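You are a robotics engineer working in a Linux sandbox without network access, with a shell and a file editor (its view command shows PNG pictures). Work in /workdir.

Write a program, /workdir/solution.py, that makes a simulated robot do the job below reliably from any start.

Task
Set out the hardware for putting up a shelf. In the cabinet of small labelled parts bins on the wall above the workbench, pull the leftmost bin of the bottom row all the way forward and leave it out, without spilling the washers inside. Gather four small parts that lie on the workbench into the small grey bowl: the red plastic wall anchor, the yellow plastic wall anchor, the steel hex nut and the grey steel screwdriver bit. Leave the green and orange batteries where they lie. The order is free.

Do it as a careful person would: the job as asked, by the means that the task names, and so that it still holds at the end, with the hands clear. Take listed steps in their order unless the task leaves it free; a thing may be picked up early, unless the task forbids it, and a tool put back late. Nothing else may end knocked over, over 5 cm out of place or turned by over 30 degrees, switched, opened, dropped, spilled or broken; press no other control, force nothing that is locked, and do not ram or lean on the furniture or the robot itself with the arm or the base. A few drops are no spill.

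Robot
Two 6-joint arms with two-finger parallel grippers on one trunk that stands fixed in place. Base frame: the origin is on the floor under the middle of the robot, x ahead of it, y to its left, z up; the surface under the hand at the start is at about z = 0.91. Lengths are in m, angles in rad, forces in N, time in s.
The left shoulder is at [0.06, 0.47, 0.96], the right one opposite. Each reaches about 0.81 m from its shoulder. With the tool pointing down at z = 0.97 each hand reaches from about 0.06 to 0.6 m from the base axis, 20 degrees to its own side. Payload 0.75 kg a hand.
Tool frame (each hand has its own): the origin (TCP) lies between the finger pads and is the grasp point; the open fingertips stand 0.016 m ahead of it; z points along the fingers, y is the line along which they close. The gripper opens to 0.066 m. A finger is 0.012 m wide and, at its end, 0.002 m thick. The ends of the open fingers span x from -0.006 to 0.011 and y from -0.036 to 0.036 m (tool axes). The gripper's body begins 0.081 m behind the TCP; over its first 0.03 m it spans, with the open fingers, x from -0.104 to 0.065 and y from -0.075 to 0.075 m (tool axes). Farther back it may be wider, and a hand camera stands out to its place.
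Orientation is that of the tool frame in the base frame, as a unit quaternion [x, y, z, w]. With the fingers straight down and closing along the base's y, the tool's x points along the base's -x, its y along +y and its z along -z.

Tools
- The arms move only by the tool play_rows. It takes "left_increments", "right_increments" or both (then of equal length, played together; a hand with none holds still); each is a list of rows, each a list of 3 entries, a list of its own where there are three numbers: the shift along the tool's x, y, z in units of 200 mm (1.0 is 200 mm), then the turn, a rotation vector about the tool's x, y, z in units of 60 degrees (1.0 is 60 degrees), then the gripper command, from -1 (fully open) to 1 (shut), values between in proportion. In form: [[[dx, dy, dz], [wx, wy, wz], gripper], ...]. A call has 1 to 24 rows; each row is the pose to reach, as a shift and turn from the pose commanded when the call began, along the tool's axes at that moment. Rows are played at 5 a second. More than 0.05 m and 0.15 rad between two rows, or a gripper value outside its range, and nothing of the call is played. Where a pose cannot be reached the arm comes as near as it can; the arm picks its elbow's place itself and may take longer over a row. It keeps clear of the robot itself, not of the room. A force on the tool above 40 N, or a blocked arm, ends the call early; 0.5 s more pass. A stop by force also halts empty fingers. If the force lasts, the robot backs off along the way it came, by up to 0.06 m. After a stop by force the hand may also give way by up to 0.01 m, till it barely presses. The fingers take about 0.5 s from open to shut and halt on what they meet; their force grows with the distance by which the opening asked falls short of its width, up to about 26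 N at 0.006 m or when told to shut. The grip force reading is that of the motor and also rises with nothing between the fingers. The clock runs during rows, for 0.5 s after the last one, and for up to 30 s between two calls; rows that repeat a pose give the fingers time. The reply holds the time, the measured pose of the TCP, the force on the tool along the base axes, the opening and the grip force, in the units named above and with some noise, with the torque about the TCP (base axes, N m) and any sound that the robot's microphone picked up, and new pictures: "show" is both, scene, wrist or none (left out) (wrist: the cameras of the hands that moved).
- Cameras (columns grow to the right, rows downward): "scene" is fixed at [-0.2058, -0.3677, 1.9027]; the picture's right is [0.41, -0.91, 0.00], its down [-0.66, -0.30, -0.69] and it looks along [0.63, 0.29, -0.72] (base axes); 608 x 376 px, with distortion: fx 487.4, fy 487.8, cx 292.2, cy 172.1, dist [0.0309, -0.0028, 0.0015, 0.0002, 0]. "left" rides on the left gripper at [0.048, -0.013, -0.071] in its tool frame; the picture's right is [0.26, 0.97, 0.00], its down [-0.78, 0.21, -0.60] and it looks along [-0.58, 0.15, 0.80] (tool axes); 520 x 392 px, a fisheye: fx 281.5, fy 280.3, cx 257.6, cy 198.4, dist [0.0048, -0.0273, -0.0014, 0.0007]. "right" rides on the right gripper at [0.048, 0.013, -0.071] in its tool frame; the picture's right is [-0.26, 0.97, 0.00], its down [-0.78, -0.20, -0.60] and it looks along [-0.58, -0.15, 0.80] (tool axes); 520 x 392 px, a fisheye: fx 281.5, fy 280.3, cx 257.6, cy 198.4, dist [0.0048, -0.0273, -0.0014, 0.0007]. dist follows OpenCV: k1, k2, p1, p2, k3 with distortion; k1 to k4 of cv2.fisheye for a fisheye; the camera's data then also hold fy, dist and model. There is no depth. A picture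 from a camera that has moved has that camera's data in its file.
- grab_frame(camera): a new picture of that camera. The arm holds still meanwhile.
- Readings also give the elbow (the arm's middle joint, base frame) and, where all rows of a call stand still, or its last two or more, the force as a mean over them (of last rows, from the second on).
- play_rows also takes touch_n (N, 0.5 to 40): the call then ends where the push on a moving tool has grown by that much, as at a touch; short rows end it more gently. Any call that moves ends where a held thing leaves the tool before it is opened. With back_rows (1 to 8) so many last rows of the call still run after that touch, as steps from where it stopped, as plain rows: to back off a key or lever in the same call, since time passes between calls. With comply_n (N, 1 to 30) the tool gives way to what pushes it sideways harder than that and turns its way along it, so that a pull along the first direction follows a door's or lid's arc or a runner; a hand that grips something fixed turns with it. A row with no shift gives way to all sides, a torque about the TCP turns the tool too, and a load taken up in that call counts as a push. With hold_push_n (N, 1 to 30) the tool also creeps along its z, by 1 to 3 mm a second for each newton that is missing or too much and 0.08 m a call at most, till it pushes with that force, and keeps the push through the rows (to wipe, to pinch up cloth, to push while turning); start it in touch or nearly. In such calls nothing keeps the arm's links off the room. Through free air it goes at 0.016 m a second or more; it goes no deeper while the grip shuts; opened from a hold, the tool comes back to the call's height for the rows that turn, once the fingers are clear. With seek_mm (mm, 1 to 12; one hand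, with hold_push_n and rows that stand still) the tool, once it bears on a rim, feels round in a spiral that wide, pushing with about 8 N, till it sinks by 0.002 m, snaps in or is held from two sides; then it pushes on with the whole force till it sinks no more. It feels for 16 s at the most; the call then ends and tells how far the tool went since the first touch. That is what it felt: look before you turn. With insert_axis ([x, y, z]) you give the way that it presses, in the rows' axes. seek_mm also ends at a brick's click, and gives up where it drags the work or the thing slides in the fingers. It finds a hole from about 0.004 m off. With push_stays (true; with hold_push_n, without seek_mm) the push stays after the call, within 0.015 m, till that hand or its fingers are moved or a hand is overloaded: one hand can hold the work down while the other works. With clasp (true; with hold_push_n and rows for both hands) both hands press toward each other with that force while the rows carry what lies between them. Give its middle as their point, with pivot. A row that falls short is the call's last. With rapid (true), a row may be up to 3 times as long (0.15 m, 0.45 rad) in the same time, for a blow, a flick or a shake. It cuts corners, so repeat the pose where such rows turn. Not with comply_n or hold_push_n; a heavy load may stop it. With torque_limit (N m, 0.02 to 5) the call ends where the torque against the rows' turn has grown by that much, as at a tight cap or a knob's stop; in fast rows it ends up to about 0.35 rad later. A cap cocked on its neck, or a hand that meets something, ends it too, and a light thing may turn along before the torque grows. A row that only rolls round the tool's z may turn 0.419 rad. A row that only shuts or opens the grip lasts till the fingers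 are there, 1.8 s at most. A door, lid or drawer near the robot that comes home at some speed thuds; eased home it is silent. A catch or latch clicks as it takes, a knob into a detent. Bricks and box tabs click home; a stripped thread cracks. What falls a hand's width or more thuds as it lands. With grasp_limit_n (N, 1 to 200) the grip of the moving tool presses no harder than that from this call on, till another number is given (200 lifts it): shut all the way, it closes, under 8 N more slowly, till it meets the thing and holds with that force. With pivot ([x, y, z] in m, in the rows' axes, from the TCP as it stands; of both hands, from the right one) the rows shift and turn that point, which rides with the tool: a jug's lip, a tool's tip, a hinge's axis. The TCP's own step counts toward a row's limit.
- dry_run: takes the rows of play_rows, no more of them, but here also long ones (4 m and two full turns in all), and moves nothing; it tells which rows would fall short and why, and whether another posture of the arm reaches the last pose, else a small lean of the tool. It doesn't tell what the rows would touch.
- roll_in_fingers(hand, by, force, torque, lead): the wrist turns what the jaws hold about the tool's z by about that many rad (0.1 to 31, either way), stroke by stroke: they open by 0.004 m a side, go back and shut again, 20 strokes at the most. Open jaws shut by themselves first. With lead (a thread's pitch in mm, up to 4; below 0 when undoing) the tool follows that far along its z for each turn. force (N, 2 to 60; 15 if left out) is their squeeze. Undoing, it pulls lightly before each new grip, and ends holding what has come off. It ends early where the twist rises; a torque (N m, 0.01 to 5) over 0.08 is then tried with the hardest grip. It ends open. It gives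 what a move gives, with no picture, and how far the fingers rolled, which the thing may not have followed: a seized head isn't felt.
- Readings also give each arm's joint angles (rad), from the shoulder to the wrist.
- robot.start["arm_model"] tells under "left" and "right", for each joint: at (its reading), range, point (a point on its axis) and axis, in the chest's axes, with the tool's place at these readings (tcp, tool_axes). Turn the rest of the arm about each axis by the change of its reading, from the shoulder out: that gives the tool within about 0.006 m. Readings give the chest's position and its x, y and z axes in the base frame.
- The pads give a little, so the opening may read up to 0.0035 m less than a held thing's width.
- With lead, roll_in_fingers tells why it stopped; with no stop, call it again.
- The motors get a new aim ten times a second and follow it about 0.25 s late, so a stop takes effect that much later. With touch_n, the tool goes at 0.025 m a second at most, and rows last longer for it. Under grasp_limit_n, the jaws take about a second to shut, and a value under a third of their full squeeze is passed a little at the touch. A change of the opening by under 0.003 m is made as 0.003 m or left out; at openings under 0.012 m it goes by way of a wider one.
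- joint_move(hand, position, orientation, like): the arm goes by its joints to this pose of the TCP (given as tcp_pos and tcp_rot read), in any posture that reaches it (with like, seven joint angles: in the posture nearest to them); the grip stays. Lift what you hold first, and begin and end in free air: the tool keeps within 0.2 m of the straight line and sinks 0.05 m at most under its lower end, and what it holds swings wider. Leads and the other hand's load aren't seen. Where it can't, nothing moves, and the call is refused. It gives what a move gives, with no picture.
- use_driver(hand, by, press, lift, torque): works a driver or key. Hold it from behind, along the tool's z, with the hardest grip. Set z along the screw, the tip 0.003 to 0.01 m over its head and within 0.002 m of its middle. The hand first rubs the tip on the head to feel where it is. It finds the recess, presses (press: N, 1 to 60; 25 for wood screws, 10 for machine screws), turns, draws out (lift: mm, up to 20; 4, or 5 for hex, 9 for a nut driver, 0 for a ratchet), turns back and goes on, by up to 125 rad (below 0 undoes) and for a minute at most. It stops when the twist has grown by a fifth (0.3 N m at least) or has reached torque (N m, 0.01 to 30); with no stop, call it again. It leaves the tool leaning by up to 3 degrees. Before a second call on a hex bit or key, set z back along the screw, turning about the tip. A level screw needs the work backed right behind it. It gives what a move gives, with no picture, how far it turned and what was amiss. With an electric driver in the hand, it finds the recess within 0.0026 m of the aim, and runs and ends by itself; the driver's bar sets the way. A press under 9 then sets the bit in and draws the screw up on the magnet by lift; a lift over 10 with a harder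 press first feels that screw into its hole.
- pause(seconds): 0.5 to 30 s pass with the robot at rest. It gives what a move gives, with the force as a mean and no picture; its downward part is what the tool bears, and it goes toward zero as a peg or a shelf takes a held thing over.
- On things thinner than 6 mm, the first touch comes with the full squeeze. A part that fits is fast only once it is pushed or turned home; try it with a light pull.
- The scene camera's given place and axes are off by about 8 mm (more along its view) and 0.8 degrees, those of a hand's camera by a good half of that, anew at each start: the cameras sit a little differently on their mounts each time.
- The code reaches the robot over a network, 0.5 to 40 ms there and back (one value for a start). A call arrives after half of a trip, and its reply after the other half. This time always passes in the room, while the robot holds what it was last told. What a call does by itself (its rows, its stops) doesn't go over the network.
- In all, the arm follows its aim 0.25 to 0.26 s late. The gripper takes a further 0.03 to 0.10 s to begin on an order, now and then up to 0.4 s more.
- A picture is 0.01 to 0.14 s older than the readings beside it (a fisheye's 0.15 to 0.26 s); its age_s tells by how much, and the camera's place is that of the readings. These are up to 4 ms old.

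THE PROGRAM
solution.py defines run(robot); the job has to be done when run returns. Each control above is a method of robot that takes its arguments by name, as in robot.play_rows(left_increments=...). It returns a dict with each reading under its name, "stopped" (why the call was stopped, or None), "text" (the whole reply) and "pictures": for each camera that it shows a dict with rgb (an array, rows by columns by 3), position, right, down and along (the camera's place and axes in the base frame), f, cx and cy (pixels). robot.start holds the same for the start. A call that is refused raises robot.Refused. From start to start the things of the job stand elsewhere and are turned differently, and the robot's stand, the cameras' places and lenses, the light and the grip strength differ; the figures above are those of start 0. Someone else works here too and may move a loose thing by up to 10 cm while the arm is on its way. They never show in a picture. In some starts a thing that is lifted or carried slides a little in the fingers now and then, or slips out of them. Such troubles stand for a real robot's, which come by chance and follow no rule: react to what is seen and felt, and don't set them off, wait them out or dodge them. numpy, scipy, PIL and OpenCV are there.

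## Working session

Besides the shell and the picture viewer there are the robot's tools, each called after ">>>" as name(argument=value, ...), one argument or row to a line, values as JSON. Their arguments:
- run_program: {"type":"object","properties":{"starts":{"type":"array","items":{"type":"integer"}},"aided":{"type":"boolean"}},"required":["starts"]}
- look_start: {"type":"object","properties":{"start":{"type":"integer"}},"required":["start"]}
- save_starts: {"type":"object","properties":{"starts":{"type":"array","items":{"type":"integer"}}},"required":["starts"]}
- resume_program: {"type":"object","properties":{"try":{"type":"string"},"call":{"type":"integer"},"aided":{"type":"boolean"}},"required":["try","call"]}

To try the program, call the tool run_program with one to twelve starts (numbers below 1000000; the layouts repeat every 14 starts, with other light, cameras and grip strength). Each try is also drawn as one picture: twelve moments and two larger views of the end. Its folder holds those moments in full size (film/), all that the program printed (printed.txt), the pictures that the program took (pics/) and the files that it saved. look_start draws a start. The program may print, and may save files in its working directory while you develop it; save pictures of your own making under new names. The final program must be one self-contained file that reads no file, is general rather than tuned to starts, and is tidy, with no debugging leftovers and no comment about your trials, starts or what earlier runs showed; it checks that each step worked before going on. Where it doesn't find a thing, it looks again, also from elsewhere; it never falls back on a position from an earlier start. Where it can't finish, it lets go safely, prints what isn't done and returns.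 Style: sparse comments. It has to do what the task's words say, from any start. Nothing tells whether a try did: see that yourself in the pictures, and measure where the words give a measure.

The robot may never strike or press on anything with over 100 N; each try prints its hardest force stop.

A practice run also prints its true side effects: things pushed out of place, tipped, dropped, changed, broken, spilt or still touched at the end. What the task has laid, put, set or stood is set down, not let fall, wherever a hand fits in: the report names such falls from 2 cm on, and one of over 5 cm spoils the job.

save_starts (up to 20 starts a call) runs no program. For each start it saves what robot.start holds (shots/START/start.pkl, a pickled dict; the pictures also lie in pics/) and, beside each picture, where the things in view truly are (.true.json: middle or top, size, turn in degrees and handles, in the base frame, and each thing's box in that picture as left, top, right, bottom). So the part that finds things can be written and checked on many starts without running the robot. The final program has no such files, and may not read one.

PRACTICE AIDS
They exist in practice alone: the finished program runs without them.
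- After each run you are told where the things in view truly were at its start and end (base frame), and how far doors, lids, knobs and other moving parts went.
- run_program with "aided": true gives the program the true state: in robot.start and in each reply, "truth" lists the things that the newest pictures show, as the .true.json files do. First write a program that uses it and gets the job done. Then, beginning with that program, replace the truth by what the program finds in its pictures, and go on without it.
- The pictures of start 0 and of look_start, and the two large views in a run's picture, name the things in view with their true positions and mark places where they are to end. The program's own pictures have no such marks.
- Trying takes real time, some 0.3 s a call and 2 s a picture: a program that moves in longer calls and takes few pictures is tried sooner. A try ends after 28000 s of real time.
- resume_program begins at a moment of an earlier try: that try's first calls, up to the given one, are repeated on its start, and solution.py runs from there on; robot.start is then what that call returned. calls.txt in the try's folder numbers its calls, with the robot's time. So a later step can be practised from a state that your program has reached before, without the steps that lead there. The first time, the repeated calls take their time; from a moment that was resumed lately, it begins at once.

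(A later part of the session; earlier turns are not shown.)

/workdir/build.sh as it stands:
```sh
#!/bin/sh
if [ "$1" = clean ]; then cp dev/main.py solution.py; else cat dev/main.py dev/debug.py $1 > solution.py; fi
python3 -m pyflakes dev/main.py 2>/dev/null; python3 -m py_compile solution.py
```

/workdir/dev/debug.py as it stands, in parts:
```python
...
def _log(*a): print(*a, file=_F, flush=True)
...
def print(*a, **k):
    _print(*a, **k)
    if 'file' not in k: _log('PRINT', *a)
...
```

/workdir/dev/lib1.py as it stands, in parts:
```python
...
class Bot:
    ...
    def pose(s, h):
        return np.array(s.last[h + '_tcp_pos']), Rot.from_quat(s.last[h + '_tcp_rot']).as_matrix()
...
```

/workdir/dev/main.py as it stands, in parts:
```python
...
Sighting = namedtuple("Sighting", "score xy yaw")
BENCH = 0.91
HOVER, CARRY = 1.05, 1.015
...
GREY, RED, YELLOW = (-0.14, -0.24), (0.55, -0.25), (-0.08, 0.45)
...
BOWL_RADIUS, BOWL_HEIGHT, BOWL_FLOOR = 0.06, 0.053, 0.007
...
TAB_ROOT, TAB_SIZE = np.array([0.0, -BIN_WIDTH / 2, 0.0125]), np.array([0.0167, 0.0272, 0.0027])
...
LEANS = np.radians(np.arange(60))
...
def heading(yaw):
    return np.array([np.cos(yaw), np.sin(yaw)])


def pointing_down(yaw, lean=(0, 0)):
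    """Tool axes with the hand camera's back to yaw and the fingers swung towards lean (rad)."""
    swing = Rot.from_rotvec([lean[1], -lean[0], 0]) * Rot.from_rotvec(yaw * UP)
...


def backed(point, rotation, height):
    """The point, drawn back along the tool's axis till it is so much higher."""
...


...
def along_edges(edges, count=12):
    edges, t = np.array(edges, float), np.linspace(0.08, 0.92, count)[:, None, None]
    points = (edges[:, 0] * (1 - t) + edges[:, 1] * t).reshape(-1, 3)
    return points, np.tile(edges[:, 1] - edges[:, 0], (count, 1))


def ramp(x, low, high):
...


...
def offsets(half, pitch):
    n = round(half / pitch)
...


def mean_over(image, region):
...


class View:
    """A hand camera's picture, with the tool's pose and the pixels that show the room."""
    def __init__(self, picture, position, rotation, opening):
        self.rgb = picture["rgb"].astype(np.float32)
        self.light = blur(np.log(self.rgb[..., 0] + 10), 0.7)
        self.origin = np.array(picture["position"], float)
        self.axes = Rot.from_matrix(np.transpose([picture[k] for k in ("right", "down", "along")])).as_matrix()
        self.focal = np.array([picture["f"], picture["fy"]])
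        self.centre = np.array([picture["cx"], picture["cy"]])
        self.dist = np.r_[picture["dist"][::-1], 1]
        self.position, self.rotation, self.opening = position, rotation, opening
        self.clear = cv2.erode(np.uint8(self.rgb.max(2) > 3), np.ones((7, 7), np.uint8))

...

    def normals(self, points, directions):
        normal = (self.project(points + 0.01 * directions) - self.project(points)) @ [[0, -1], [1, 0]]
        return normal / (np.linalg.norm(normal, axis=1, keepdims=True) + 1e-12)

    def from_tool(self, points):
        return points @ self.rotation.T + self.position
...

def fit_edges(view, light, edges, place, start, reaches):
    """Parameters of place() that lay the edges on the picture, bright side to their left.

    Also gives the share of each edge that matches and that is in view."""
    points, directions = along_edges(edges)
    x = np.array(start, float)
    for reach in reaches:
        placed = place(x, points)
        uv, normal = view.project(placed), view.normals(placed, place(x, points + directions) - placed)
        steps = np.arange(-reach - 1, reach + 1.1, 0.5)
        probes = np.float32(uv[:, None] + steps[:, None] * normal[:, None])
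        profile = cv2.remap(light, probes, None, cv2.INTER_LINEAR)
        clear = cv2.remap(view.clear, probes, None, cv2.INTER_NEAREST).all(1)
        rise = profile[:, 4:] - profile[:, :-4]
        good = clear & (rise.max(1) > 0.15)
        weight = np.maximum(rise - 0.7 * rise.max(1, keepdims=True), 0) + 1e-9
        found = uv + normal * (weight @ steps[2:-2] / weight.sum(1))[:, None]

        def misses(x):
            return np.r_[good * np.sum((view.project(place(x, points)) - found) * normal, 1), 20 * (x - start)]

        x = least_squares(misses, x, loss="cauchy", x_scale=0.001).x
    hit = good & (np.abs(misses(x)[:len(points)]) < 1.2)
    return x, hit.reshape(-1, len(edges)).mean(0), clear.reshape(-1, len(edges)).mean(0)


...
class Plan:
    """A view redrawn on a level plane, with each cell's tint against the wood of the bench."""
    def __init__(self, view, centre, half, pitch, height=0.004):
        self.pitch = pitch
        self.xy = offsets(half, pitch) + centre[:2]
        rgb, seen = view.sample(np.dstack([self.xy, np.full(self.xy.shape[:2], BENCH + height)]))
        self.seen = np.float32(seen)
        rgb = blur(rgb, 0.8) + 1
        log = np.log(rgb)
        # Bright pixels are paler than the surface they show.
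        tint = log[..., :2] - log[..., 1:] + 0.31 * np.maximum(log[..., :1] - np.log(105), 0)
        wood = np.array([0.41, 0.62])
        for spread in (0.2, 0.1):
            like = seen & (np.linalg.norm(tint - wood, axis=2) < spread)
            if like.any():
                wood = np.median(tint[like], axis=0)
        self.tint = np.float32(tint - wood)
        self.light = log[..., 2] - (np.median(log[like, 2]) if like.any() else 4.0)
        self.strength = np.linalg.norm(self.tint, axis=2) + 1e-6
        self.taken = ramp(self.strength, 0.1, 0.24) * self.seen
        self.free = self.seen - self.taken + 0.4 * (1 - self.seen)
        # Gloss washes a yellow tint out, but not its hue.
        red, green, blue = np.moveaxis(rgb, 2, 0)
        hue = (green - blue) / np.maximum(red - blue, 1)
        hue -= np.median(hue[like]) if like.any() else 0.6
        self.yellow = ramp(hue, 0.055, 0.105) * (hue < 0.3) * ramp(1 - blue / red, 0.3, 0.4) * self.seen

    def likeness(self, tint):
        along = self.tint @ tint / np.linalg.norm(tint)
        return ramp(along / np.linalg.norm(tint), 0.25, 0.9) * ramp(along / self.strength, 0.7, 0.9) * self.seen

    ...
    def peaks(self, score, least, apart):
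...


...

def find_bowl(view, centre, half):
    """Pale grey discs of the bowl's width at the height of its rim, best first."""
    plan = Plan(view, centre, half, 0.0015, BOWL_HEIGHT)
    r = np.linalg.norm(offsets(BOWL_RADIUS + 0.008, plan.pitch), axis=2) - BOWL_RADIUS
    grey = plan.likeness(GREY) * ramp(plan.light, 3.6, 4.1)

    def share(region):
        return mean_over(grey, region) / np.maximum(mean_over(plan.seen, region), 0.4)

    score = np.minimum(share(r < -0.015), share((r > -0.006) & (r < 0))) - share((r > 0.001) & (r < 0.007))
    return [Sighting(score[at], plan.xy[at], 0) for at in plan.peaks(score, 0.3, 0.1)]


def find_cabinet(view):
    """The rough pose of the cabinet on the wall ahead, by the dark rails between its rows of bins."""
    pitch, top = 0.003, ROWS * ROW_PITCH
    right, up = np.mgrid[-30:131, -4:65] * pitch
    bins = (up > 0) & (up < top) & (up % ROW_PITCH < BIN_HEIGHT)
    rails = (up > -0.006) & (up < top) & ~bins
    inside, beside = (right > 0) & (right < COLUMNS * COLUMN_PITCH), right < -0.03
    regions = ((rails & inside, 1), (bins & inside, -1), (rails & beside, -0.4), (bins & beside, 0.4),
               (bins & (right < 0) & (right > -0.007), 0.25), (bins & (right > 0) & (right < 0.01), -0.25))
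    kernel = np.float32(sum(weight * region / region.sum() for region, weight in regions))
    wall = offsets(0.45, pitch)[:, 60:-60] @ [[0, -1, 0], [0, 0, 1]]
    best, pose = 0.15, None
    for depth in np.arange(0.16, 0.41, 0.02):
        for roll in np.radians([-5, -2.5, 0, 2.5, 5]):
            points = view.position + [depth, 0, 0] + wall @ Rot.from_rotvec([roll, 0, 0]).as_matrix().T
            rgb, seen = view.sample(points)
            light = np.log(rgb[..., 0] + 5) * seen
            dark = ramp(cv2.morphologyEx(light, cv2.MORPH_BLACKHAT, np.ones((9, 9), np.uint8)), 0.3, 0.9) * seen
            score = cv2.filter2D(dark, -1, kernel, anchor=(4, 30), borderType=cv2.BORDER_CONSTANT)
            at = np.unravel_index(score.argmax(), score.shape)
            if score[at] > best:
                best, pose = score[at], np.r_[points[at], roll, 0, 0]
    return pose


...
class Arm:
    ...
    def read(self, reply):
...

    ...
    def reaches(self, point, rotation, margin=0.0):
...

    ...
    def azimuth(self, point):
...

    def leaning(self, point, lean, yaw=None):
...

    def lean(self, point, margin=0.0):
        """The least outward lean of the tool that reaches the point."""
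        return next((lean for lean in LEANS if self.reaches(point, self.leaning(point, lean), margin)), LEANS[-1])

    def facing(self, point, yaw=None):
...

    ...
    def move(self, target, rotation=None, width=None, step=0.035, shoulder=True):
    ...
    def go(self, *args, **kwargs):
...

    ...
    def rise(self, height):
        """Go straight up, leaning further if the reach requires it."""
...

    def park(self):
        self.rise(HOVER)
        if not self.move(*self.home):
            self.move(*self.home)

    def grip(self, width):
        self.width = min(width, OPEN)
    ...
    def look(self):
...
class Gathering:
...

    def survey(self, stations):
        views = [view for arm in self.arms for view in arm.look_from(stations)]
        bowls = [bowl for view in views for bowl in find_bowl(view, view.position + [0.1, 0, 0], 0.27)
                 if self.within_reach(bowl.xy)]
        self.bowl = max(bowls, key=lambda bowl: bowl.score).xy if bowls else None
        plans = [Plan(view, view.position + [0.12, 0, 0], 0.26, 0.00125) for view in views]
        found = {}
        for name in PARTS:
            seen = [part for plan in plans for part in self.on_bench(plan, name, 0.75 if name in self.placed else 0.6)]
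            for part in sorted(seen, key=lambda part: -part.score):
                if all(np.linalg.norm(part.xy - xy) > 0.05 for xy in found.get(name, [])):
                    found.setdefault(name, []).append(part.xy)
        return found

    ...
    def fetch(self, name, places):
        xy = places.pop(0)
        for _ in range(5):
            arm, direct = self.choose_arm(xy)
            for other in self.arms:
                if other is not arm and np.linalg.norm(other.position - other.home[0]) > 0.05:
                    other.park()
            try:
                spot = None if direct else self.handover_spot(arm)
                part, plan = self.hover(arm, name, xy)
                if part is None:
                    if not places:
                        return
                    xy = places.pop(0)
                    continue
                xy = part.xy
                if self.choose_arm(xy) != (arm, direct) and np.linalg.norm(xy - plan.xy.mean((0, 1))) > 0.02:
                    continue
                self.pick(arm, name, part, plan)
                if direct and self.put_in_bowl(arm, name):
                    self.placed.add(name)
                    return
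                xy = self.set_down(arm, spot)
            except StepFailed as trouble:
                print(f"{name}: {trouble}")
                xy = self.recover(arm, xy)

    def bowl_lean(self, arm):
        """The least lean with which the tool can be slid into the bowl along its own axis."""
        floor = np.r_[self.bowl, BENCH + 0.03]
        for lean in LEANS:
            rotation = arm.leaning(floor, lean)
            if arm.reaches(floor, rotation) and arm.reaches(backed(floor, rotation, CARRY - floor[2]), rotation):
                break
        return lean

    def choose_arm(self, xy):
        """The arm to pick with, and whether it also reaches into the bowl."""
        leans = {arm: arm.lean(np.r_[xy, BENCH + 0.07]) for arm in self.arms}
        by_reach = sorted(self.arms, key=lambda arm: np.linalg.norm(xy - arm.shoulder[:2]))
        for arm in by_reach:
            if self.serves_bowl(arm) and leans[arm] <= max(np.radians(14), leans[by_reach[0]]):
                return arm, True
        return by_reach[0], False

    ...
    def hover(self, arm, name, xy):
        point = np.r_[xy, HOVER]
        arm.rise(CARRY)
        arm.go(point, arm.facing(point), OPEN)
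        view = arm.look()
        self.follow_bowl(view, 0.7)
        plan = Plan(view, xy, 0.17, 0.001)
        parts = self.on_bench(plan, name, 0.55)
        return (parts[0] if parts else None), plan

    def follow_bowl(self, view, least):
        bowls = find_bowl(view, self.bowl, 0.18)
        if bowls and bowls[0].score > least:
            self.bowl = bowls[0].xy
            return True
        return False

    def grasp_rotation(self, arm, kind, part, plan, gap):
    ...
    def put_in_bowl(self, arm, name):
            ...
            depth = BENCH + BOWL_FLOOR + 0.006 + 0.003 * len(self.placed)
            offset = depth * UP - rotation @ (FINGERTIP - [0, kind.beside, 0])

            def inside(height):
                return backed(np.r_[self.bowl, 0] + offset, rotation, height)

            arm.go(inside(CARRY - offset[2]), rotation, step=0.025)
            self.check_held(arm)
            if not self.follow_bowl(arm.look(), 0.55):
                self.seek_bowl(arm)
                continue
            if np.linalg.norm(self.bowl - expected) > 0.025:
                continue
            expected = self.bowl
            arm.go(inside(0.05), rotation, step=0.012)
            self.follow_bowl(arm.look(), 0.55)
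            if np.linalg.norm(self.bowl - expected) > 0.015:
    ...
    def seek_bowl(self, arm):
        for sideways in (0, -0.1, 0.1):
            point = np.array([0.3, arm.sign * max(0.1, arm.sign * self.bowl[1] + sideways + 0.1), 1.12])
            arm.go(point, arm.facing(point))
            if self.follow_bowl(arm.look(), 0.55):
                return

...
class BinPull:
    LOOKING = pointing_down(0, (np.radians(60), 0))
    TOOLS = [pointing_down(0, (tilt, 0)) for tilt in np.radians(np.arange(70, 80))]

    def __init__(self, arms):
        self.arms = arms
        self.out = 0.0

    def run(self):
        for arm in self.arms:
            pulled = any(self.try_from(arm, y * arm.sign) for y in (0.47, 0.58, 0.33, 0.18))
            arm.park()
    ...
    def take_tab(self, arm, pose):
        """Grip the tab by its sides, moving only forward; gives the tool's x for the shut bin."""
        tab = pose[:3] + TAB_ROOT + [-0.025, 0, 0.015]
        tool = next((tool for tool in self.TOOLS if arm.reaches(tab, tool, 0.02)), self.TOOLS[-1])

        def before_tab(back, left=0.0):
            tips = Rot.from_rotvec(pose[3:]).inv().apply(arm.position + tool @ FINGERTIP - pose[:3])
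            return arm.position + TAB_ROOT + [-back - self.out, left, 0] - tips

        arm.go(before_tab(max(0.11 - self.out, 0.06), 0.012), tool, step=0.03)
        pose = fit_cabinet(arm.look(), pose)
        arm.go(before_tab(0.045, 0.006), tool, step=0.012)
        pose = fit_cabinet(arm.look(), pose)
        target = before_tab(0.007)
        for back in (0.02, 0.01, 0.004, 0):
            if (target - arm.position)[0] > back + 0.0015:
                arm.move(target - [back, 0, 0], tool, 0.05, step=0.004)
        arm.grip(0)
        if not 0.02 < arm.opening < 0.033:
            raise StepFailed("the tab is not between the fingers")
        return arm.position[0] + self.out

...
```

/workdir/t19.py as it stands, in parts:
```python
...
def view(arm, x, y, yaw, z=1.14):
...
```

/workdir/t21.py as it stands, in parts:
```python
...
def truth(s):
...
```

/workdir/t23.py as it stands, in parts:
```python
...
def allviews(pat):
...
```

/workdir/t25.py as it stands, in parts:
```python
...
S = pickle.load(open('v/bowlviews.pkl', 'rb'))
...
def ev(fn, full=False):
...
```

```bash
cd /workdir && cat > t28.py <<'E'
from t25 import *
def project(self, points): return (points[..., 1::-1] - self.xy[0, 0, ::-1]) / self.pitch
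Plan.project = project; Plan.normals = View.normals
def fb(view, centre, half, lo=-0.7, hi=-0.4, floor=0.4, gain=2, reaches=(6, 3, 2), least=0.35, pitch=0.0015, sgn=1):
    plan = Plan(view, centre, half, pitch, BOWL_HEIGHT); plan.clear = np.uint8(plan.seen)
    r = np.linalg.norm(offsets(BOWL_RADIUS + 0.01, plan.pitch), axis=2) - BOWL_RADIUS
    grey = plan.likeness(GREY) * ramp(plan.light, lo, hi)
    def share(ring):
        return mean_over(grey, ring) / np.maximum(mean_over(plan.seen, ring), floor)
    score = share((r > -0.02) & (r < 0)) - share((r > 0.001) & (r < 0.009))
    rim = np.array([[heading(a + k * np.pi / 18) for k in (0, 1)] for a in np.arange(36) * np.pi / 18])
    rim = np.dstack([rim, np.zeros((36, 2))])
    greyness = np.float32(gain * plan.tint @ GREY / np.linalg.norm(GREY))
    out = []
    for at in plan.peaks(score, 0.3, 0.1)[:3]:
        x, hit, clear = fit_edges(plan, greyness, rim[:, ::sgn], lambda x, p: p * x[2] + x, np.r_[plan.xy[at], BOWL_RADIUS], reaches)
        ok = abs(x[2] - BOWL_RADIUS) < 0.008
        out.append(Sighting(ok * hit.mean() / max(clear.mean(), least), x[:2], x[2]))
    return sorted(out, key=lambda b: -b.score)
if __name__ == '__main__':
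    import functools
    for kw in eval(sys.argv[1]):
        print('--', kw); ev(functools.partial(fb, **kw))
E
nproc; export OMP_NUM_THREADS=1; python3 t28.py "[dict(sgn=1)]" > v/o1.txt 2>&1 & python3 t28.py "[dict(sgn=-1)]" > v/o2.txt 2>&1; wait; cat v/o1.txt v/o2.txt
```

```text
2
-- {'sgn': 1}
survey [1.0, 1.0, 1.0, 1.0, 1.0, 1.0, 1.0, 1.0, 1.0, 1.0, 1.0, 1.0, 1.0, 1.0]
last [1.0, 1.0, 1.0, 1.0, 1.0, 1.0, 1.0, 1.0, 1.0, 1.0, 1.0, 1.0, 1.0, 1.0]
put [0.98, 0.98, 0.91, 1.0, 0.95, 1.0, 0.87, 0.89, 0.9, 0.88, 0.96, 0.95, 0.96, 0.93]
[(0.55, 104, 12, 'put_', [0.48, 0.03]), (0.51, 100, 13, 'put_', [0.47, 0.13]), (0.48, 104, 13, 'put_', [0.47, 0.02]), (0.47, 100, 12, 'put_', [0.21, 0.03])]
{'look_from': array([ 8.74, 24.31, 46.31]), 'put_in_bowl': array([ 4.05, 13.33, 16.18]), 'hover': array([ 7.11, 17.24, 26.48]), 'seek_bowl': array([ 9.  , 10.  , 10.11])}
-- {'sgn': -1}
survey [0.25, 0.01, 0.29, 0.16, 0.03, 0.0, 0.15, 0.19, 0.09, 0.23, 0.03, 0.14, 0.12, 0.3]
last [0.32, 0.15, 0.25, 0.15, 0.08, 0.06, 0.41, 0.2, 0.04, 0.22, 0.03, 0.2, 0.18, 0.22]
put [0.4, 0.38, 0.0, 0.83, 0.66, 0.73, 0.3, 0.73, 0.44, 0.5, 0.0, 0.59, 0.0, 0.41]
[(0.63, 100, 34, 'look', [0.73, -0.53]), (0.32, 113, 48, 'seek', [0.25, -0.22]), (0.3, 113, 31, 'seek', [0.25, -0.22]), (0.27, 119, 37, 'look', [0.37, 0.49])]
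{'put_in_bowl': array([ 3.82, 12.42, 15.24]), 'hover': array([1.01, 1.01, 1.01])}
```

```bash
cd /workdir && for d in runs/011* runs/012*; do echo "$(basename $d | cut -c10-) $(grep 'take_tab<try' $d/log.txt | grep -v PIC | tail -1 | sed 's/.*lean/lean/') | $(grep 'draw<' $d/log.txt | head -1 | sed 's/.*F/F/') | $(grep 'draw<' $d/log.txt | tail -1 | sed 's/.*lean/lean/' | cut -c1-70)"; done
cat > t29.py <<'E'
from t21 import *
import re
for d in sorted(sum([glob.glob(f'runs/{p}*/log.txt') for p in sys.argv[1:]], [])):
    s = int(d.split('start')[1].split('/')[0]); T = truth(s); L = open(d).read().split('\n'); out = []
    for a, b, c in zip(L, L[1:], L[2:]):
        if 'PIC' in a and 'hover' in a:
            m = re.match(r'\s+find_parts (\w+ \w+) (\S+) \[\s*(\S+)\s+(\S+)\s*\]', b if 'find_parts' in b else c)
            if not m: out.append('NONE'); continue
            out.append(f"{m[1][:3]} {m[2]} " + (f"{np.linalg.norm(np.array([float(m[3]), float(m[4])]) - 1000 * np.array(T[m[1]])):.0f}" if T[m[1]] is not None else '?'))
    print(s, out)
E
python3 t29.py 011 012
```

```text
100 lean 74 d554 F [-25  -1  -6] 0.0499  | F [28  1  7] 0.0274  | lean 74 d474 F [28  1 10] 0.0274 
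103 lean 71 d563 F [-27   1  -7] 0.0498  | F [21 -1  0] 0.0274  | lean 71 d482 F [ 8 -2  1] 0.0274 STOP stopped in row 1 (right hand): t
104 lean 79 d553 F [-20   2  -3] 0.0498  | F [24 -1  0] 0.0273  | lean 80 d475 F [29  3  5] 0.0273 
107 lean 74 d553 F [-25   1  -8] 0.0499  | F [32  1  7] 0.0275  | lean 75 d471 F [36  0 12] 0.0275 
111 lean 79 d554 F [-12   1   1] 0.0495  | F [23 -2  2] 0.0273  | lean 79 d477 F [27  3  5] 0.0273 
98 lean 76 d547 F [-25  -1  -7] 0.0499  | F [28 -2  4] 0.0273  | lean 77 d467 F [32 -2 10] 0.0277 
113 lean 75 d551 F [-27   1  -8] 0.05  | F [31 -3  8] 0.0274  | lean 75 d471 F [28 -3  8] 0.0274 
115 lean 73 d556 F [-26  -1  -6] 0.05  | F [30  0  5] 0.0272  | lean 73 d477 F [34  1  7] 0.0274 
116 lean 74 d553 F [-25   0  -7] 0.05  | F [29 -1  5] 0.0274  | lean 74 d474 F [26  1  8] 0.0274 
119 lean 73 d557 F [-26   0  -7] 0.0495  | F [30  2  5] 0.0272  | lean 73 d477 F [32 -1  9] 0.0273 
120 lean 75 d549 F [-24   2  -5] 0.05  | F [28 -1  5] 0.0272  | lean 75 d469 F [30  1 10] 0.0272 
122 lean 79 d541 F [-23   1  -6] 0.0499  | F [27 -3  5] 0.0273  | lean 79 d461 F [29 -5  5] 0.0276 
123 lean 70 d563 F [-25   1  -7] 0.0499  | F [26  0  3] 0.0273  | lean 70 d486 F [26  1  7] 0.0273 
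124 lean 74 d552 F [-23  -1  -7] 0.05  | F [27  0  5] 0.0271  | lean 74 d472 F [27  0  8] 0.0271 
100 ['hex 1.00 1', 'scr 1.00 4', 'red 0.90 4', 'yel 0.71 2']
103 ['hex 1.00 13', 'hex 1.00 14', 'hex 1.00 14', 'scr 0.98 16', 'red 0.82 7', 'yel 0.74 8']
104 ['hex 1.00 4', 'scr 1.00 5', 'red 0.86 3', 'yel 0.99 12', 'yel 0.99 130']
107 ['hex 1.00 2', 'scr 0.92 2', 'red 0.93 6', 'yel 0.88 4']
111 ['hex 1.00 2', 'scr 0.98 4', 'red 0.96 3', 'yel 0.98 9', 'yel 1.00 221']
98 ['hex 1.00 4', 'scr 1.00 3', 'red 0.90 4', 'yel 0.98 5']
113 ['hex 1.00 10', 'scr 0.92 12', 'red 0.96 3', 'yel 0.99 4', 'yel 1.00 265']
115 ['hex 1.00 7', 'scr 0.87 9', 'red 0.97 10', 'yel 0.99 12']
116 ['hex 1.00 8', 'scr 1.00 9', 'red 0.94 6', 'yel 0.99 9']
119 ['hex 1.00 1', 'scr 0.97 5', 'red 0.97 16', 'yel 0.99 15']
120 ['hex 1.00 2', 'scr 0.97 2', 'red 0.88 7', 'yel 0.99 8']
122 ['hex 1.00 11', 'scr 1.00 12', 'red 0.89 20', 'yel 0.98 23']
123 ['hex 1.00 11', 'scr 0.96 13', 'red 0.97 13', 'yel 1.00 6']
124 ['hex 1.00 2', 'scr 0.99 5', 'red 0.98 11', 'yel 1.00 10']
```

```bash
cd /workdir && cp dev/main.py dev/main_v2.py && python3 - <<'E'
s=open('dev/main.py').read()
def rep(a,b,n=1):
    global s
    assert s.count(a)>=1, a
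    assert n==0 or s.count(a)==n, (a, s.count(a))
    s=s.replace(a,b)
rep('self.clear','self.seen',0)
rep('view.clear','view.seen',0)
rep('''    def normals(self, points, directions):
        normal = (self.project(points + 0.01 * directions) - self.project(points)) @ [[0, -1], [1, 0]]
        return normal / (np.linalg.norm(normal, axis=1, keepdims=True) + 1e-12)

''','')
rep('''def fit_edges(view''','''def normals(view, points, directions):
    normal = (view.project(points + 0.01 * directions) - view.project(points)) @ [[0, -1], [1, 0]]
    return normal / (np.linalg.norm(normal, axis=1, keepdims=True) + 1e-12)


def fit_edges(view''')
rep('view.normals(','normals(view, ',0)
rep('''    def likeness(self, tint):''','''    def project(self, points):
        return (points - self.xy[0, 0])[..., ::-1] / self.pitch

    def likeness(self, tint):''')
rep('''reshape(-1, 3)
    return points, np.tile''','''reshape(-1, edges.shape[2])
    return points, np.tile''')
a=s.index('def find_bowl'); b=s.index('def find_cabinet')
s=s[:a]+'''def find_bowl(view, centre, half):
    """Pale grey discs with a round edge of the bowl's width at the height of its rim, best first."""
    plan = Plan(view, centre, half, 0.0015, BOWL_HEIGHT)
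    r = np.linalg.norm(offsets(BOWL_RADIUS + 0.01, plan.pitch), axis=2) - BOWL_RADIUS
    grey = plan.likeness(GREY) * ramp(plan.light, -0.7, -0.4)
    inside, around = (mean_over(grey, ring) / np.maximum(mean_over(plan.seen, ring), 0.4)
                      for ring in ((r > -0.02) & (r < 0), (r > 0.001) & (r < 0.009)))
    circle = heading(np.arange(37) * np.pi / 18).T
    rim, greyness = np.stack([circle[:-1], circle[1:]], 1), np.float32(7 * plan.tint @ GREY)
    bowls = []
    for at in plan.peaks(inside - around, 0.3, 0.1)[:4]:
        fit, hit, clear = fit_edges(plan, greyness, rim, lambda x, points: x[:2] + x[2] * points,
                                    np.r_[plan.xy[at], BOWL_RADIUS], (6, 3, 2))
        if abs(fit[2] - BOWL_RADIUS) < 0.008 and hit.mean() > 0.7 * max(clear.mean(), 0.35):
            bowls.append(Sighting(hit.mean(), fit[:2], 0))
    return sorted(bowls, key=lambda bowl: -bowl.score)


'''+s[b:]
rep('''    def lean(self, point, margin=0.0):
        """The least outward lean of the tool that reaches the point."""
        return next((lean for lean in LEANS if self.reaches(point, self.leaning(point, lean), margin)), LEANS[-1])
''','''    def lean(self, point, margin=0.0, heights=(0,)):
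        """The least outward lean with which the tool reaches the point, drawn back to each of the heights."""
        for lean in LEANS:
            rotation = self.leaning(point, lean)
            if all(self.reaches(backed(point, rotation, height), rotation, margin) for height in heights):
                break
        return lean
''')
a=s.index('        """The least lean with which the tool can be slid'); b=s.index('    def choose_arm')
s=s[:a]+'''        return arm.lean(np.r_[self.bowl, BENCH + 0.03], heights=(0, CARRY - BENCH - 0.03))

'''+s[b:]
rep('''    def follow_bowl(self, view, least):
        bowls = find_bowl(view, self.bowl, 0.18)
        if bowls and bowls[0].score > least:
            self.bowl = bowls[0].xy
            return True
        return False
''','''    def follow_bowl(self, view):
        bowls = find_bowl(view, self.bowl, 0.19)
        if bowls:
            self.bowl = bowls[0].xy
        return bool(bowls)
''')
rep('follow_bowl(view, 0.7)','follow_bowl(view)')
rep('follow_bowl(arm.look(), 0.55)','follow_bowl(arm.look())',0)
rep('''        for sideways in (0, -0.1, 0.1):
            point = np.array([0.3, arm.sign * max(0.1, arm.sign * self.bowl[1] + sideways + 0.1), 1.12])
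            arm.go(point, arm.facing(point))
''','''        """Look from higher up, down the fingers: they hide what lies further out."""
        for further in (0, 0.08, -0.08):
            aim = np.r_[self.bowl + further * heading(arm.azimuth(self.bowl)), BENCH + BOWL_HEIGHT]
            rotation = arm.leaning(aim, arm.lean(aim, 0.012, (0.14,)))
            arm.go(backed(aim, rotation, 0.14), rotation)
''')
rep('''    def park(self):
        self.rise(HOVER)
        if not self.move(*self.home):
            self.move(*self.home)
''','''    def park(self):
        for _ in range(3):
            if np.linalg.norm(self.position - self.home[0]) > 0.04:
                self.rise(HOVER)
                self.move(*self.home)
''')
rep('''                if other is not arm and np.linalg.norm(other.position - other.home[0]) > 0.05:
''','''                if other is not arm:
''')
rep('''    def survey(self, stations):
''','''    def survey(self, stations):
        for arm in self.arms:
            arm.park()
''')
rep('''    LOOKING = pointing_down(0, (np.radians(60), 0))
    TOOLS = [pointing_down(0, (tilt, 0)) for tilt in np.radians(np.arange(70, 80))]
''','''    # A flatter tool would line up with the forearm, where the wrist cannot follow.
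    LOOKING, PULLING = (pointing_down(0, (tilt, 0)) for tilt in np.radians([60, 75]))
''')
rep('''        tab = pose[:3] + TAB_ROOT + [-0.025, 0, 0.015]
        tool = next((tool for tool in self.TOOLS if arm.reaches(tab, tool, 0.02)), self.TOOLS[-1])
''','''        tool = self.PULLING
''')
open('dev/main.py','w').write(s)
E
./build.sh; cat > t30.py <<'E'
from t23 import *
import t25
t25.S[:] = list(allviews(['011', '012']))
def f(*a): return [b._replace(score=b.score + 0.5) for b in M.find_bowl(*a)]
t25.ev(f)
import time; t=time.time(); M.find_bowl(t25.S[3][4], t25.S[3][4].position + [0.1,0,0], 0.27); print(time.time()-t)
err = []
for s in sorted({x[0] for x in t25.S}):
    for part in (slice(0, 8), slice(-8, None)):
        V = [x for x in t25.S if x[0] == s and x[2] == 'look_from'][part]
        b = max((b for x in V for b in M.find_bowl(x[4], x[4].position + [0.1, 0, 0], 0.27)), key=lambda b: b.score)
        err.append(round(1000 * np.linalg.norm(b.xy - V[0][3])))
print(err)
E
python3 t30.py
```

```text
survey [1.5, 1.41, 1.48, 1.43, 1.29, 1.37, 1.42, 1.31, 1.5, 1.5, 1.49, 1.34, 1.36, 1.5]
last [1.32, 1.36, 1.3, 1.43, 1.22, 1.34, 1.25, 1.25, 1.31, 1.4, 1.38, 1.33, 1.35, 1.29]
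put [0.86, 0.96, 0.91, 0.93, 0.99, 0.96, 0.88, 0.97, 0.91, 0.97, 1.02, 0.91, 0.97, 1.0]
[]
{'look_from': array([ 8.74, 24.29, 30.2 ]), 'put_in_bowl': array([ 4.05, 13.33, 16.18]), 'hover': array([ 7.06, 17.24, 26.45]), 'seek_bowl': array([ 8.98, 10.  , 10.11])}
0.1543741226196289
[7, 7, 6, 14, 18, 19, 8, 8, 1, 1, 9, 9, 11, 11, 15, 22, 9, 9, 6, 7, 3, 5, 18, 18, 22, 22, 6, 18]
```

```bash
cd /workdir && cat > dev/faults.py <<'E'

_S = {'n': 0}
def _rng(robot):
    if 'rng' not in _S: _S['rng'] = np.random.default_rng(int(robot.start['pictures']['scene']['rgb'].sum()) % 9973)
    return _S['rng']
_survey, _put, _pick, _fetch = Gathering.survey, Gathering.put_in_bowl, Gathering.pick, Gathering.fetch
def _f_survey(s, st):
    found = _survey(s, st); r = _rng(s.arms[0].robot)
    if not _S.get('surveyed'):
        _S['surveyed'] = True
        for n in found:
            found[n][0] = found[n][0] + 0.1 * heading(r.uniform(0, 6.3)); _log('PRINT fault: survey', n, found[n][0])
    return found
def _f_put(s, arm, name):
    r = _rng(arm.robot); _S['n'] += 1
    if _S['n'] in (1, 2, 4):
        s.bowl = s.bowl + 0.1 * heading(r.uniform(0, 6.3)); _log('PRINT fault: bowl', s.bowl)
    if _S['n'] == 3:
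        _log('PRINT fault: drop', name); arm.grip(0.03); arm.grip(0)
    return _put(s, arm, name)
Gathering.survey, Gathering.put_in_bowl = _f_survey, _f_put
E
./build.sh dev/faults.py
```

```text
(no output)
```

>>> run_program(
  starts=[127,129,131],
)

```text
start 127: the program ran to its end; ended at 361 s after 253 calls; force stops 0; side effects: none; picture: runs/013_start127/film.png
truly, at the start (base frame, m): grommets drawer middle [0.826, -0.474, 1.146], slid to 0.0 (shut 0.0, open 0.09); wall anchor middle [0.319, 0.082, 0.914], turned -43.0 degrees; small bowl middle [0.312, -0.062, 0.937], turned -173.0 degrees; wall anchor middle [0.344, 0.297, 0.914], turned 47.0 degrees; hex nut middle [0.309, -0.239, 0.914], turned 97.0 degrees; driver bit middle [0.299, -0.3, 0.914], turned 49.0 degrees; dehydrator dial middle [0.528, 0.58, 1.12], turned to 0.0 degrees (shut 0.0, open 120.0); empty can middle [0.635, -0.51, 0.975], turned 30.0 degrees; empty can middle [0.635, -0.42, 0.975], turned -110.0 degrees; AA battery middle [0.508, -0.231, 0.917], turned -16.0 degrees; AA battery middle [0.471, -0.18, 0.917], turned -66.0 degrees; top drying tray middle [0.642, 0.68, 1.029], slid to 0.0 (shut 0.0, open 0.2); recycling crate middle [0.68, -0.51, 0.97], turned -90.0 degrees; middle drying tray middle [0.642, 0.68, 0.967], slid to 0.0 (shut 0.0, open 0.2)
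truly, at the end (base frame, m): grommets drawer middle [0.736, -0.474, 1.146], slid to 0.09 (shut 0.0, open 0.09); wall anchor middle [0.297, -0.066, 0.921], turned 9.0 degrees; small bowl middle [0.312, -0.062, 0.937], turned -173.0 degrees; wall anchor middle [0.318, -0.058, 0.929], turned 23.0 degrees; hex nut middle [0.318, -0.068, 0.921], turned 92.0 degrees; driver bit middle [0.306, -0.056, 0.924], turned 165.0 degrees; dehydrator dial middle [0.528, 0.58, 1.12], turned to 0.0 degrees (shut 0.0, open 120.0); empty can middle [0.635, -0.51, 0.975], turned 30.0 degrees; empty can middle [0.635, -0.42, 0.975], turned -110.0 degrees; AA battery middle [0.508, -0.231, 0.917], turned -16.0 degrees; top drying tray middle [0.642, 0.68, 1.029], slid to 0.0 (shut 0.0, open 0.2); AA battery middle [0.471, -0.18, 0.917], turned -66.0 degrees; recycling crate middle [0.68, -0.51, 0.97], turned -90.0 degrees; middle drying tray middle [0.642, 0.68, 0.967], slid to 0.0 (shut 0.0, open 0.2)
truly, parts that move: grommets drawer slides from 0 (shut) to 90 (open) mm: 0 at the start, 0 to 90 on the way, 90 at the end; dehydrator dial turns from 0 (shut) to 120 (open) degrees: 0 at the start, 0 to 0 on the way, 0 at the end; top drying tray slides from 0 (shut) to 200 (open) mm: 0 at the start, 0 to 0 on the way, 0 at the end; middle drying tray slides from 0 (shut) to 200 (open) mm: 0 at the start, 0 to 0 on the way, 0 at the end; test key slides from 0 (shut) to 2 (open) mm: -0 at the start, -0 to -0 on the way, -0 at the end; workbench top drawer slides from 0 (shut) to 420 (open) mm: 0 at the start, 0 to 0 on the way, 0 at the end; paint cupboard drawer slides from 0 (shut) to 420 (open) mm: 0 at the start, 0 to 0 on the way, 0 at the end; left bracket screw head turns from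 0 (shut) to 360 (open) degrees: 0 at the start, 0 to 0 on the way, 0 at the end
yellow anchor: it slipped from the fingers
Done: the four parts are in the bowl and the bin is out.

start 129: the program ran to its end; ended at 1302 s after 895 calls; force stops 0; side effects: none; picture: runs/013_start129/film.png
truly, at the start (base frame, m): grommets drawer middle [0.826, -0.424, 1.146], slid to 0.0 (shut 0.0, open 0.09); wall anchor middle [0.465, 0.106, 0.914], turned 135.0 degrees; small bowl middle [0.396, -0.022, 0.937], turned -1.0 degrees; wall anchor middle [0.445, 0.338, 0.914], turned 23.0 degrees; hex nut middle [0.379, -0.237, 0.914], turned 32.0 degrees; driver bit middle [0.274, -0.028, 0.914], turned 159.0 degrees; dehydrator dial middle [0.528, 0.63, 1.12], turned to 0.0 degrees (shut 0.0, open 120.0); empty can middle [0.635, -0.46, 0.975], turned 30.0 degrees; empty can middle [0.635, -0.37, 0.975], turned -110.0 degrees; spare drill battery middle [0.495, 0.18, 0.934], turned -85.0 degrees; AA battery middle [0.508, -0.181, 0.917], turned -16.0 degrees; recycling crate middle [0.68, -0.46, 0.97], turned -90.0 degrees; top drying tray middle [0.642, 0.73, 1.029], slid to 0.0 (shut 0.0, open 0.2)
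truly, at the end (base frame, m): grommets drawer middle [0.736, -0.424, 1.146], slid to 0.09 (shut 0.0, open 0.09); wall anchor middle [0.447, 0.123, 0.914], turned 139.0 degrees; small bowl middle [0.396, -0.022, 0.937], turned -1.0 degrees; wall anchor middle [0.39, -0.018, 0.927], turned -42.0 degrees; hex nut middle [0.402, -0.03, 0.921], turned 78.0 degrees; driver bit middle [0.39, -0.02, 0.92], turned 140.0 degrees; spare drill battery middle [0.495, 0.18, 0.934], turned -85.0 degrees; AA battery middle [0.514, 0.017, 0.917], turned -55.0 degrees; AA battery middle [0.58, 0.03, 0.917], turned -90.0 degrees; AA battery middle [0.543, -0.042, 0.917], turned 43.0 degrees; AA battery middle [0.519, -0.091, 0.917], turned 147.0 degrees; AA battery middle [0.471, -0.13, 0.917], turned -66.0 degrees; AA battery charger middle [0.705, 0.07, 0.926], turned -90.0 degrees; AA battery middle [0.508, -0.181, 0.917], turned -16.0 degrees; test key middle [0.662, -0.182, 0.933], slid to -0.0 (shut 0.0, open 0.002); battery tester middle [0.688, -0.16, 0.927], turned -90.0 degrees
truly, parts that move: grommets drawer slides from 0 (shut) to 90 (open) mm: 0 at the start, 0 to 90 on the way, 90 at the end; dehydrator dial turns from 0 (shut) to 120 (open) degrees: 0 at the start, 0 to 0 on the way, 0 at the end; top drying tray slides from 0 (shut) to 200 (open) mm: 0 at the start, 0 to 0 on the way, 0 at the end; paint cupboard drawer slides from 0 (shut) to 420 (open) mm: 0 at the start, 0 to 0 on the way, 0 at the end; test key slides from 0 (shut) to 2 (open) mm: -0 at the start, -0 to -0 on the way, -0 at the end; workbench top drawer slides from 0 (shut) to 420 (open) mm: 0 at the start, 0 to 0 on the way, 0 at the end; left bracket screw head turns from 0 (shut) to 360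 (open) degrees: 0 at the start, 0 to 0 on the way, 0 at the end; left bracket screw slides from 0 (shut) to 16 (open) mm: 0 at the start, 0 to 0 on the way, 0 at the end
red anchor: it slipped from the fingers
red anchor: not under the hand
red anchor: not under the hand
red anchor: not under the hand
red anchor: not under the hand
red anchor: not under the hand
red anchor: not under the hand
red anchor: not under the hand
red anchor: not under the hand
red anchor: not under the hand
red anchor: not under the hand
red anchor: not under the hand
red anchor: not under the hand
red anchor: not under the hand
red anchor: not under the hand
red anchor: not under the hand
red anchor: not under the hand
red anchor: not under the hand
red anchor: not under the hand
red anchor: not under the hand
red anchor: not under the hand
red anchor: not under the hand
red anchor: not under the hand
red anchor: not under the hand
red anchor: not under the hand
red anchor: not under the hand
red anchor: not under the hand
red anchor: not under the hand
red anchor: not under the hand
red anchor: not under the hand
red anchor: not under the hand
red anchor: not under the hand
red anchor: not under the hand
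red anchor: not under the hand
Not done: the red anchor is not known to be in the bowl.

start 131: the program ran to its end; ended at 403 s after 289 calls; force stops 0; side effects: wall plug on the floor; picture: runs/013_start131/film.png
truly, at the start (base frame, m): grommets drawer middle [0.826, -0.474, 1.146], slid to 0.0 (shut 0.0, open 0.09); wall anchor middle [0.278, 0.089, 0.914], turned -80.0 degrees; small bowl middle [0.36, -0.029, 0.937], turned 77.0 degrees; wall anchor middle [0.399, 0.227, 0.914], turned -8.0 degrees; hex nut middle [0.377, -0.24, 0.914], turned 119.0 degrees; driver bit middle [0.306, -0.235, 0.914], turned -103.0 degrees; dehydrator dial middle [0.528, 0.58, 1.12], turned to 0.0 degrees (shut 0.0, open 120.0); left bracket screw head middle [0.38, -0.65, 0.97], turned to 0.0 degrees (shut 0.0, open 360.0); middle bracket screw head middle [0.38, -0.71, 0.97], turned to 0.0 degrees (shut 0.0, open 360.0); right bracket screw head middle [0.38, -0.77, 0.954], turned to 0.0 degrees (shut 0.0, open 360.0); empty can middle [0.635, -0.51, 0.975], turned 30.0 degrees; empty can middle [0.635, -0.42, 0.975], turned -110.0 degrees; AA battery middle [0.508, -0.231, 0.917], turned -16.0 degrees; AA battery middle [0.471, -0.18, 0.917], turned -66.0 degrees; top drying tray middle [0.642, 0.68, 1.029], slid to 0.0 (shut 0.0, open 0.2); recycling crate middle [0.68, -0.51, 0.97], turned -90.0 degrees
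truly, at the end (base frame, m): grommets drawer middle [0.736, -0.474, 1.146], slid to 0.09 (shut 0.0, open 0.09); wall anchor middle [0.143, 0.273, 0.004], turned -63.0 degrees; small bowl middle [0.369, -0.043, 0.937], turned 84.0 degrees; wall anchor middle [0.37, -0.043, 0.925], turned 101.0 degrees; hex nut middle [0.376, -0.054, 0.921], turned 152.0 degrees; driver bit middle [0.361, -0.045, 0.92], turned -29.0 degrees; dehydrator dial middle [0.528, 0.58, 1.12], turned to 0.0 degrees (shut 0.0, open 120.0); left bracket screw head middle [0.38, -0.65, 0.97], turned to 0.0 degrees (shut 0.0, open 360.0); left bracket screw middle [0.38, -0.65, 0.96], slid to 0.0 (shut 0.0, open 0.016); middle bracket screw head middle [0.38, -0.71, 0.97], turned to 0.0 degrees (shut 0.0, open 360.0); right bracket screw head middle [0.38, -0.77, 0.954], turned to 0.0 degrees (shut 0.0, open 360.0); empty can middle [0.635, -0.51, 0.975], turned 30.0 degrees; empty can middle [0.635, -0.42, 0.975], turned -110.0 degrees; AA battery middle [0.508, -0.231, 0.917], turned -16.0 degrees; top drying tray middle [0.642, 0.68, 1.029], slid to 0.0 (shut 0.0, open 0.2); AA battery middle [0.471, -0.18, 0.917], turned -66.0 degrees
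truly, parts that move: grommets drawer slides from 0 (shut) to 90 (open) mm: 0 at the start, 0 to 90 on the way, 90 at the end; dehydrator dial turns from 0 (shut) to 120 (open) degrees: 0 at the start, 0 to 0 on the way, 0 at the end; left bracket screw head turns from 0 (shut) to 360 (open) degrees: 0 at the start, 0 to 0 on the way, 0 at the end; middle bracket screw head turns from 0 (shut) to 360 (open) degrees: 0 at the start, 0 to 0 on the way, 0 at the end; right bracket screw head turns from 0 (shut) to 360 (open) degrees: 0 at the start, 0 to 0 on the way, 0 at the end; top drying tray slides from 0 (shut) to 200 (open) mm: 0 at the start, 0 to 0 on the way, 0 at the end; test key slides from 0 (shut) to 2 (open) mm: -0 at the start, -0 to -0 on the way, -0 at the end; middle drying tray slides from 0 (shut) to 200 (open) mm: 0 at the start, 0 to 0 on the way, 0 at the end
red anchor: it slipped from the fingers
Not done: the red anchor is not known to be in the bowl.
```

```bash
cd /workdir && python3 summ.py 013 | cut -c1-260 | awk '!/not under/ || c++<2' | grep -v '^$' | head -60; grep -n -A42 "slipped" runs/013_start129/log.txt | cut -c1-150
```

```text
== 013_start127
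   PRINT fault: survey hex nut [ 0.3901 -0.2698]
   PRINT fault: survey screwdriver bit [ 0.3159 -0.18  ]
   PRINT fault: survey red anchor [0.2684 0.1897]
   PRINT fault: survey yellow anchor [0.2438 0.2694]
 | 34 r hex 0.77 z929 L3 d376 op20.7
   PRINT fault: bowl [ 0.2523 -0.1401]
 put z938 L1 | 75 l red 0.46 z928 L2 d490 op6.3
   PRINT fault: bowl [ 0.223  -0.0022]
 put z942 L15 | 109 l yel 0.88 z929 L4 d364 op6.3
   PRINT fault: drop yellow anchor
   PRINT yellow anchor: it slipped from the fingers
 | 152 r scr 0.93 z928 L4 d327 op5.1
   PRINT fault: bowl [ 0.2022 -0.0567]
 put z944 L1 | 186 l yel 0.85 z928 L4 d371 op7.2 put z948 L14 | tab [747.6, -486.5, 1149.3] L75 op27.0 drawn 91.2 F37
== 013_start129
   PRINT fault: survey hex nut [ 0.33   -0.3027]
   PRINT fault: survey screwdriver bit [ 0.25   -0.1363]
   PRINT fault: survey red anchor [0.3707 0.1813]
   PRINT fault: survey yellow anchor [0.3234 0.3609]
 | 35 r hex 0.83 z928 L4 d426 op20.7
   PRINT fault: bowl [ 0.4985 -0.0212]
 put z938 L10 | 72 r scr 0.47 z926 L2 d522 op5.2
   PRINT fault: bowl [0.356  0.0858]
 put z941 L11 | 108 l red 0.60 z929 L1 d564 op7.0
   PRINT fault: drop red anchor
   PRINT red anchor: it slipped from the fingers
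   PRINT red anchor: not under the hand
   PRINT red anchor: not under the hand
 | 175 l yel 0.52 z929 L3 d433 op6.7
   PRINT fault: bowl [ 0.4877 -0.0655]
 SET [321.6, 23.0, 932.0] | 211 r yel 0.30 z928 L7 d559 op7.4 put z942 L12
 | tab [745.1, -420.0, 1154.4] L75 op27.4 drawn 91.1 F31
   PRINT Not done: the red anchor is not known to be in the bowl.
== 013_start131
   PRINT fault: survey hex nut [ 0.3039 -0.2117]
   PRINT fault: survey screwdriver bit [ 0.3101 -0.1543]
   PRINT fault: survey red anchor [ 0.2531 -0.0088]
   PRINT fault: survey yellow anchor [0.2869 0.2219]
 | 36 r hex 0.80 z925 L4 d417 op20.7
   PRINT fault: bowl [ 0.4492 -0.1045]
 put z936 L3 | 72 r scr 0.97 z926 L5 d364 op5.1
   PRINT fault: bowl [0.4214 0.025 ]
 put z940 L2 | 111 l red 0.86 z926 L3 d469 op6.6
   PRINT fault: drop red anchor
   PRINT red anchor: it slipped from the fingers
 | 139 l yel 0.78 z926 L3 d446 op6.6
   PRINT fault: bowl [ 0.4133 -0.1303]
 SET [319.8, 24.3, 932.6] | 180 r yel 0.67 z927 L21 d568 op7.4 put z944 L1 | tab [754.7, -465.9, 1140.8] L75 op27.3 drawn 91.3 F28
   PRINT Not done: the red anchor is not known to be in the bowl.
188:PRINT red anchor: it slipped from the fingers
189-113 l rise<park t144 [ 379.7   -3.8 1055. ] e [ 1.5 -0.2  5. ] L [ 1  1 -1] lean 23 d568 F [30  0  5] 0.0 
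190-114 l park<fetch t148 [ 298.7  472.7 1153.6] e [-1.5  2.8 -3.8] L [1 1 1] lean 2 d460 F [ -5  -1 -10] 0.0 
191-115 r hover<fetch t152 [ 383.1   -7.4 1035.7] e [  4.9  -3.8 -14.3] L [ 1 -1  1] lean 19 d565 F [-24  -1  -7] 0.0659 
192-116 PIC 26 hover<fetch 
193-    fit_edges [ 0.4006 -0.0162  0.0599] hit 26.0 of 26.0
194-    fit_edges [0.2834 0.1056 0.06  ] hit 0.0 of 8.1
195-    find_bowl 0.72 [400.6 -16.2]
196-    find_parts red anchor 0.56 [445.5 132.2] 53
197-117 r rise<park t154 [ 383.7   -5.6 1049.4] e [ 0.6  1.8 -0.6] L [ 1 -1  1] lean 19 d572 F [-28  -1  -6] 0.0659 
198-118 r park<fetch t158 [ 298.6 -474.3 1156.4] e [-1.6 -3.3 -1.9] L [-1  1  1] lean 2 d463 F [-3  1 -9] 0.0659 
199-119 l hover<fetch t161 [ 445.8  135.1 1037.7] e [  0.3   2.9 -12.3] L [-1 -1  1] lean 5 d565 F [-25  -1  -7] 0.0659 
200-120 PIC 27 hover<fetch 
201-    fit_edges [ 0.3937 -0.0354  0.0698] hit 5.7 of 5.7
202-    find_parts red anchor 0.57 [435.4 122.4] 51
203-121 l pick<fetch t166 [ 433.9  116.6 1010.5] e [ 1.  -2.7 -0.5] L [-1 -1  1] lean 0 d572 F [-29   1  -7] 0.0252 
204-122 l pick<fetch t167 [431.8 119.2 980.1] e [-1.1 -0.1  4.1] L [-1  1 -1] lean 0 d555 F [28  0  5] 0.0252 
205-123 PIC 28 sight<pick 
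206-    find_parts red anchor 0.47 [437.9 121.6] 49
207-124 l pick<fetch t169 [435.7 120.6 946. ] e [ 0.3  2.1 -4. ] L [ 1 -1 -1] lean 1 d548 F [-2 -1  4] 0.0252 
208-125 PIC 29 sight<pick 
209-    find_parts red anchor 0.31 [438.8 120.2] 48
210-126 l pick<fetch t171 [437.  116.8 940.8] e [ 0.7 -0.3  0.8] L [-1  0 -1] lean 1 d546 F [18  1  7] 0.0252 
211-127 l pick<fetch t172 [436.5 116.7 934.9] e [ 0.2 -0.4  0.9] L [-1  0 -1] lean 1 d543 F [16  0  7] 0.0252 
212-128 l lower<pick t173 [436.4 117.  932.2] e [ 0.   0.  -0.9] L [-1  0 -1] lean 1 d542 F [16  0  6] 0.0252 
213-129 l lower<pick t173 [435.6 117.7 929.6] e [-0.7  0.6 -0.8] L [-1  0 -1] lean 0 d541 F [18  1  7] 0.0252 
214-130 l lower<pick t174 [435.7 117.5 929.2] e [-0.4  0.2  1.4] L [-1  0 -1] lean 1 d540 F [4 0 2] 0.0252 
215-131 l lower<pick t175 [436.5 116.6 928.5] e [ 0.4 -0.6  1.1] L [-1  0 -1] lean 1 d539 F [19  0 12] 0.0255 
216-132 l lower<pick t176 [436.3 115.1 928.7] e [-0.2 -1.5 -0.2] L [-1  0  1] lean 2 d539 F [ 3  0 -1] 0.0252 
217-133 PIC 30 sight<pick 
218-PRINT red anchor: not under the hand
219-134 l rise<recover t179 [ 436.6  115.4 1010.3] e [ 0.3  0.3 -4.7] L [-1 -1  1] lean 1 d571 F [-27   1  -7] 0.0252 
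220-135 l hover<fetch t182 [ 434.7  123.  1055.9] e [-0.7  0.6  5.9] L [-1  1 -1] lean 7 d568 F [25  1  3] 0.0659 
221-136 PIC 31 hover<fetch 
222-    fit_edges [ 0.3938 -0.035   0.0721] hit 11.9 of 11.9
223-    find_parts red anchor 0.58 [433.9 124.3] 52
224-137 l pick<fetch t188 [ 431.7  119.7 1006.6] e [ 0.3 -1.4 -4.4] L [-1 -1 -1] lean 0 d568 F [6 1 5] 0.0252 
225-138 l pick<fetch t190 [431.6 120.2 981.3] e [ 0.2 -0.9  5.3] L [-1  1 -1] lean 0 d555 F [28  0  5] 0.0252 
226-139 PIC 32 sight<pick 
227-    find_parts red anchor 0.46 [437.8 121.3] 50
228-140 l pick<fetch t192 [434.5 119.4 944.8] e [-0.9  1.3 -5.2] L [-1 -1 -1] lean 1 d547 F [ 0 -1  4] 0.0252 
229-141 PIC 33 sight<pick 
230-PRINT red anchor: not under the hand
```

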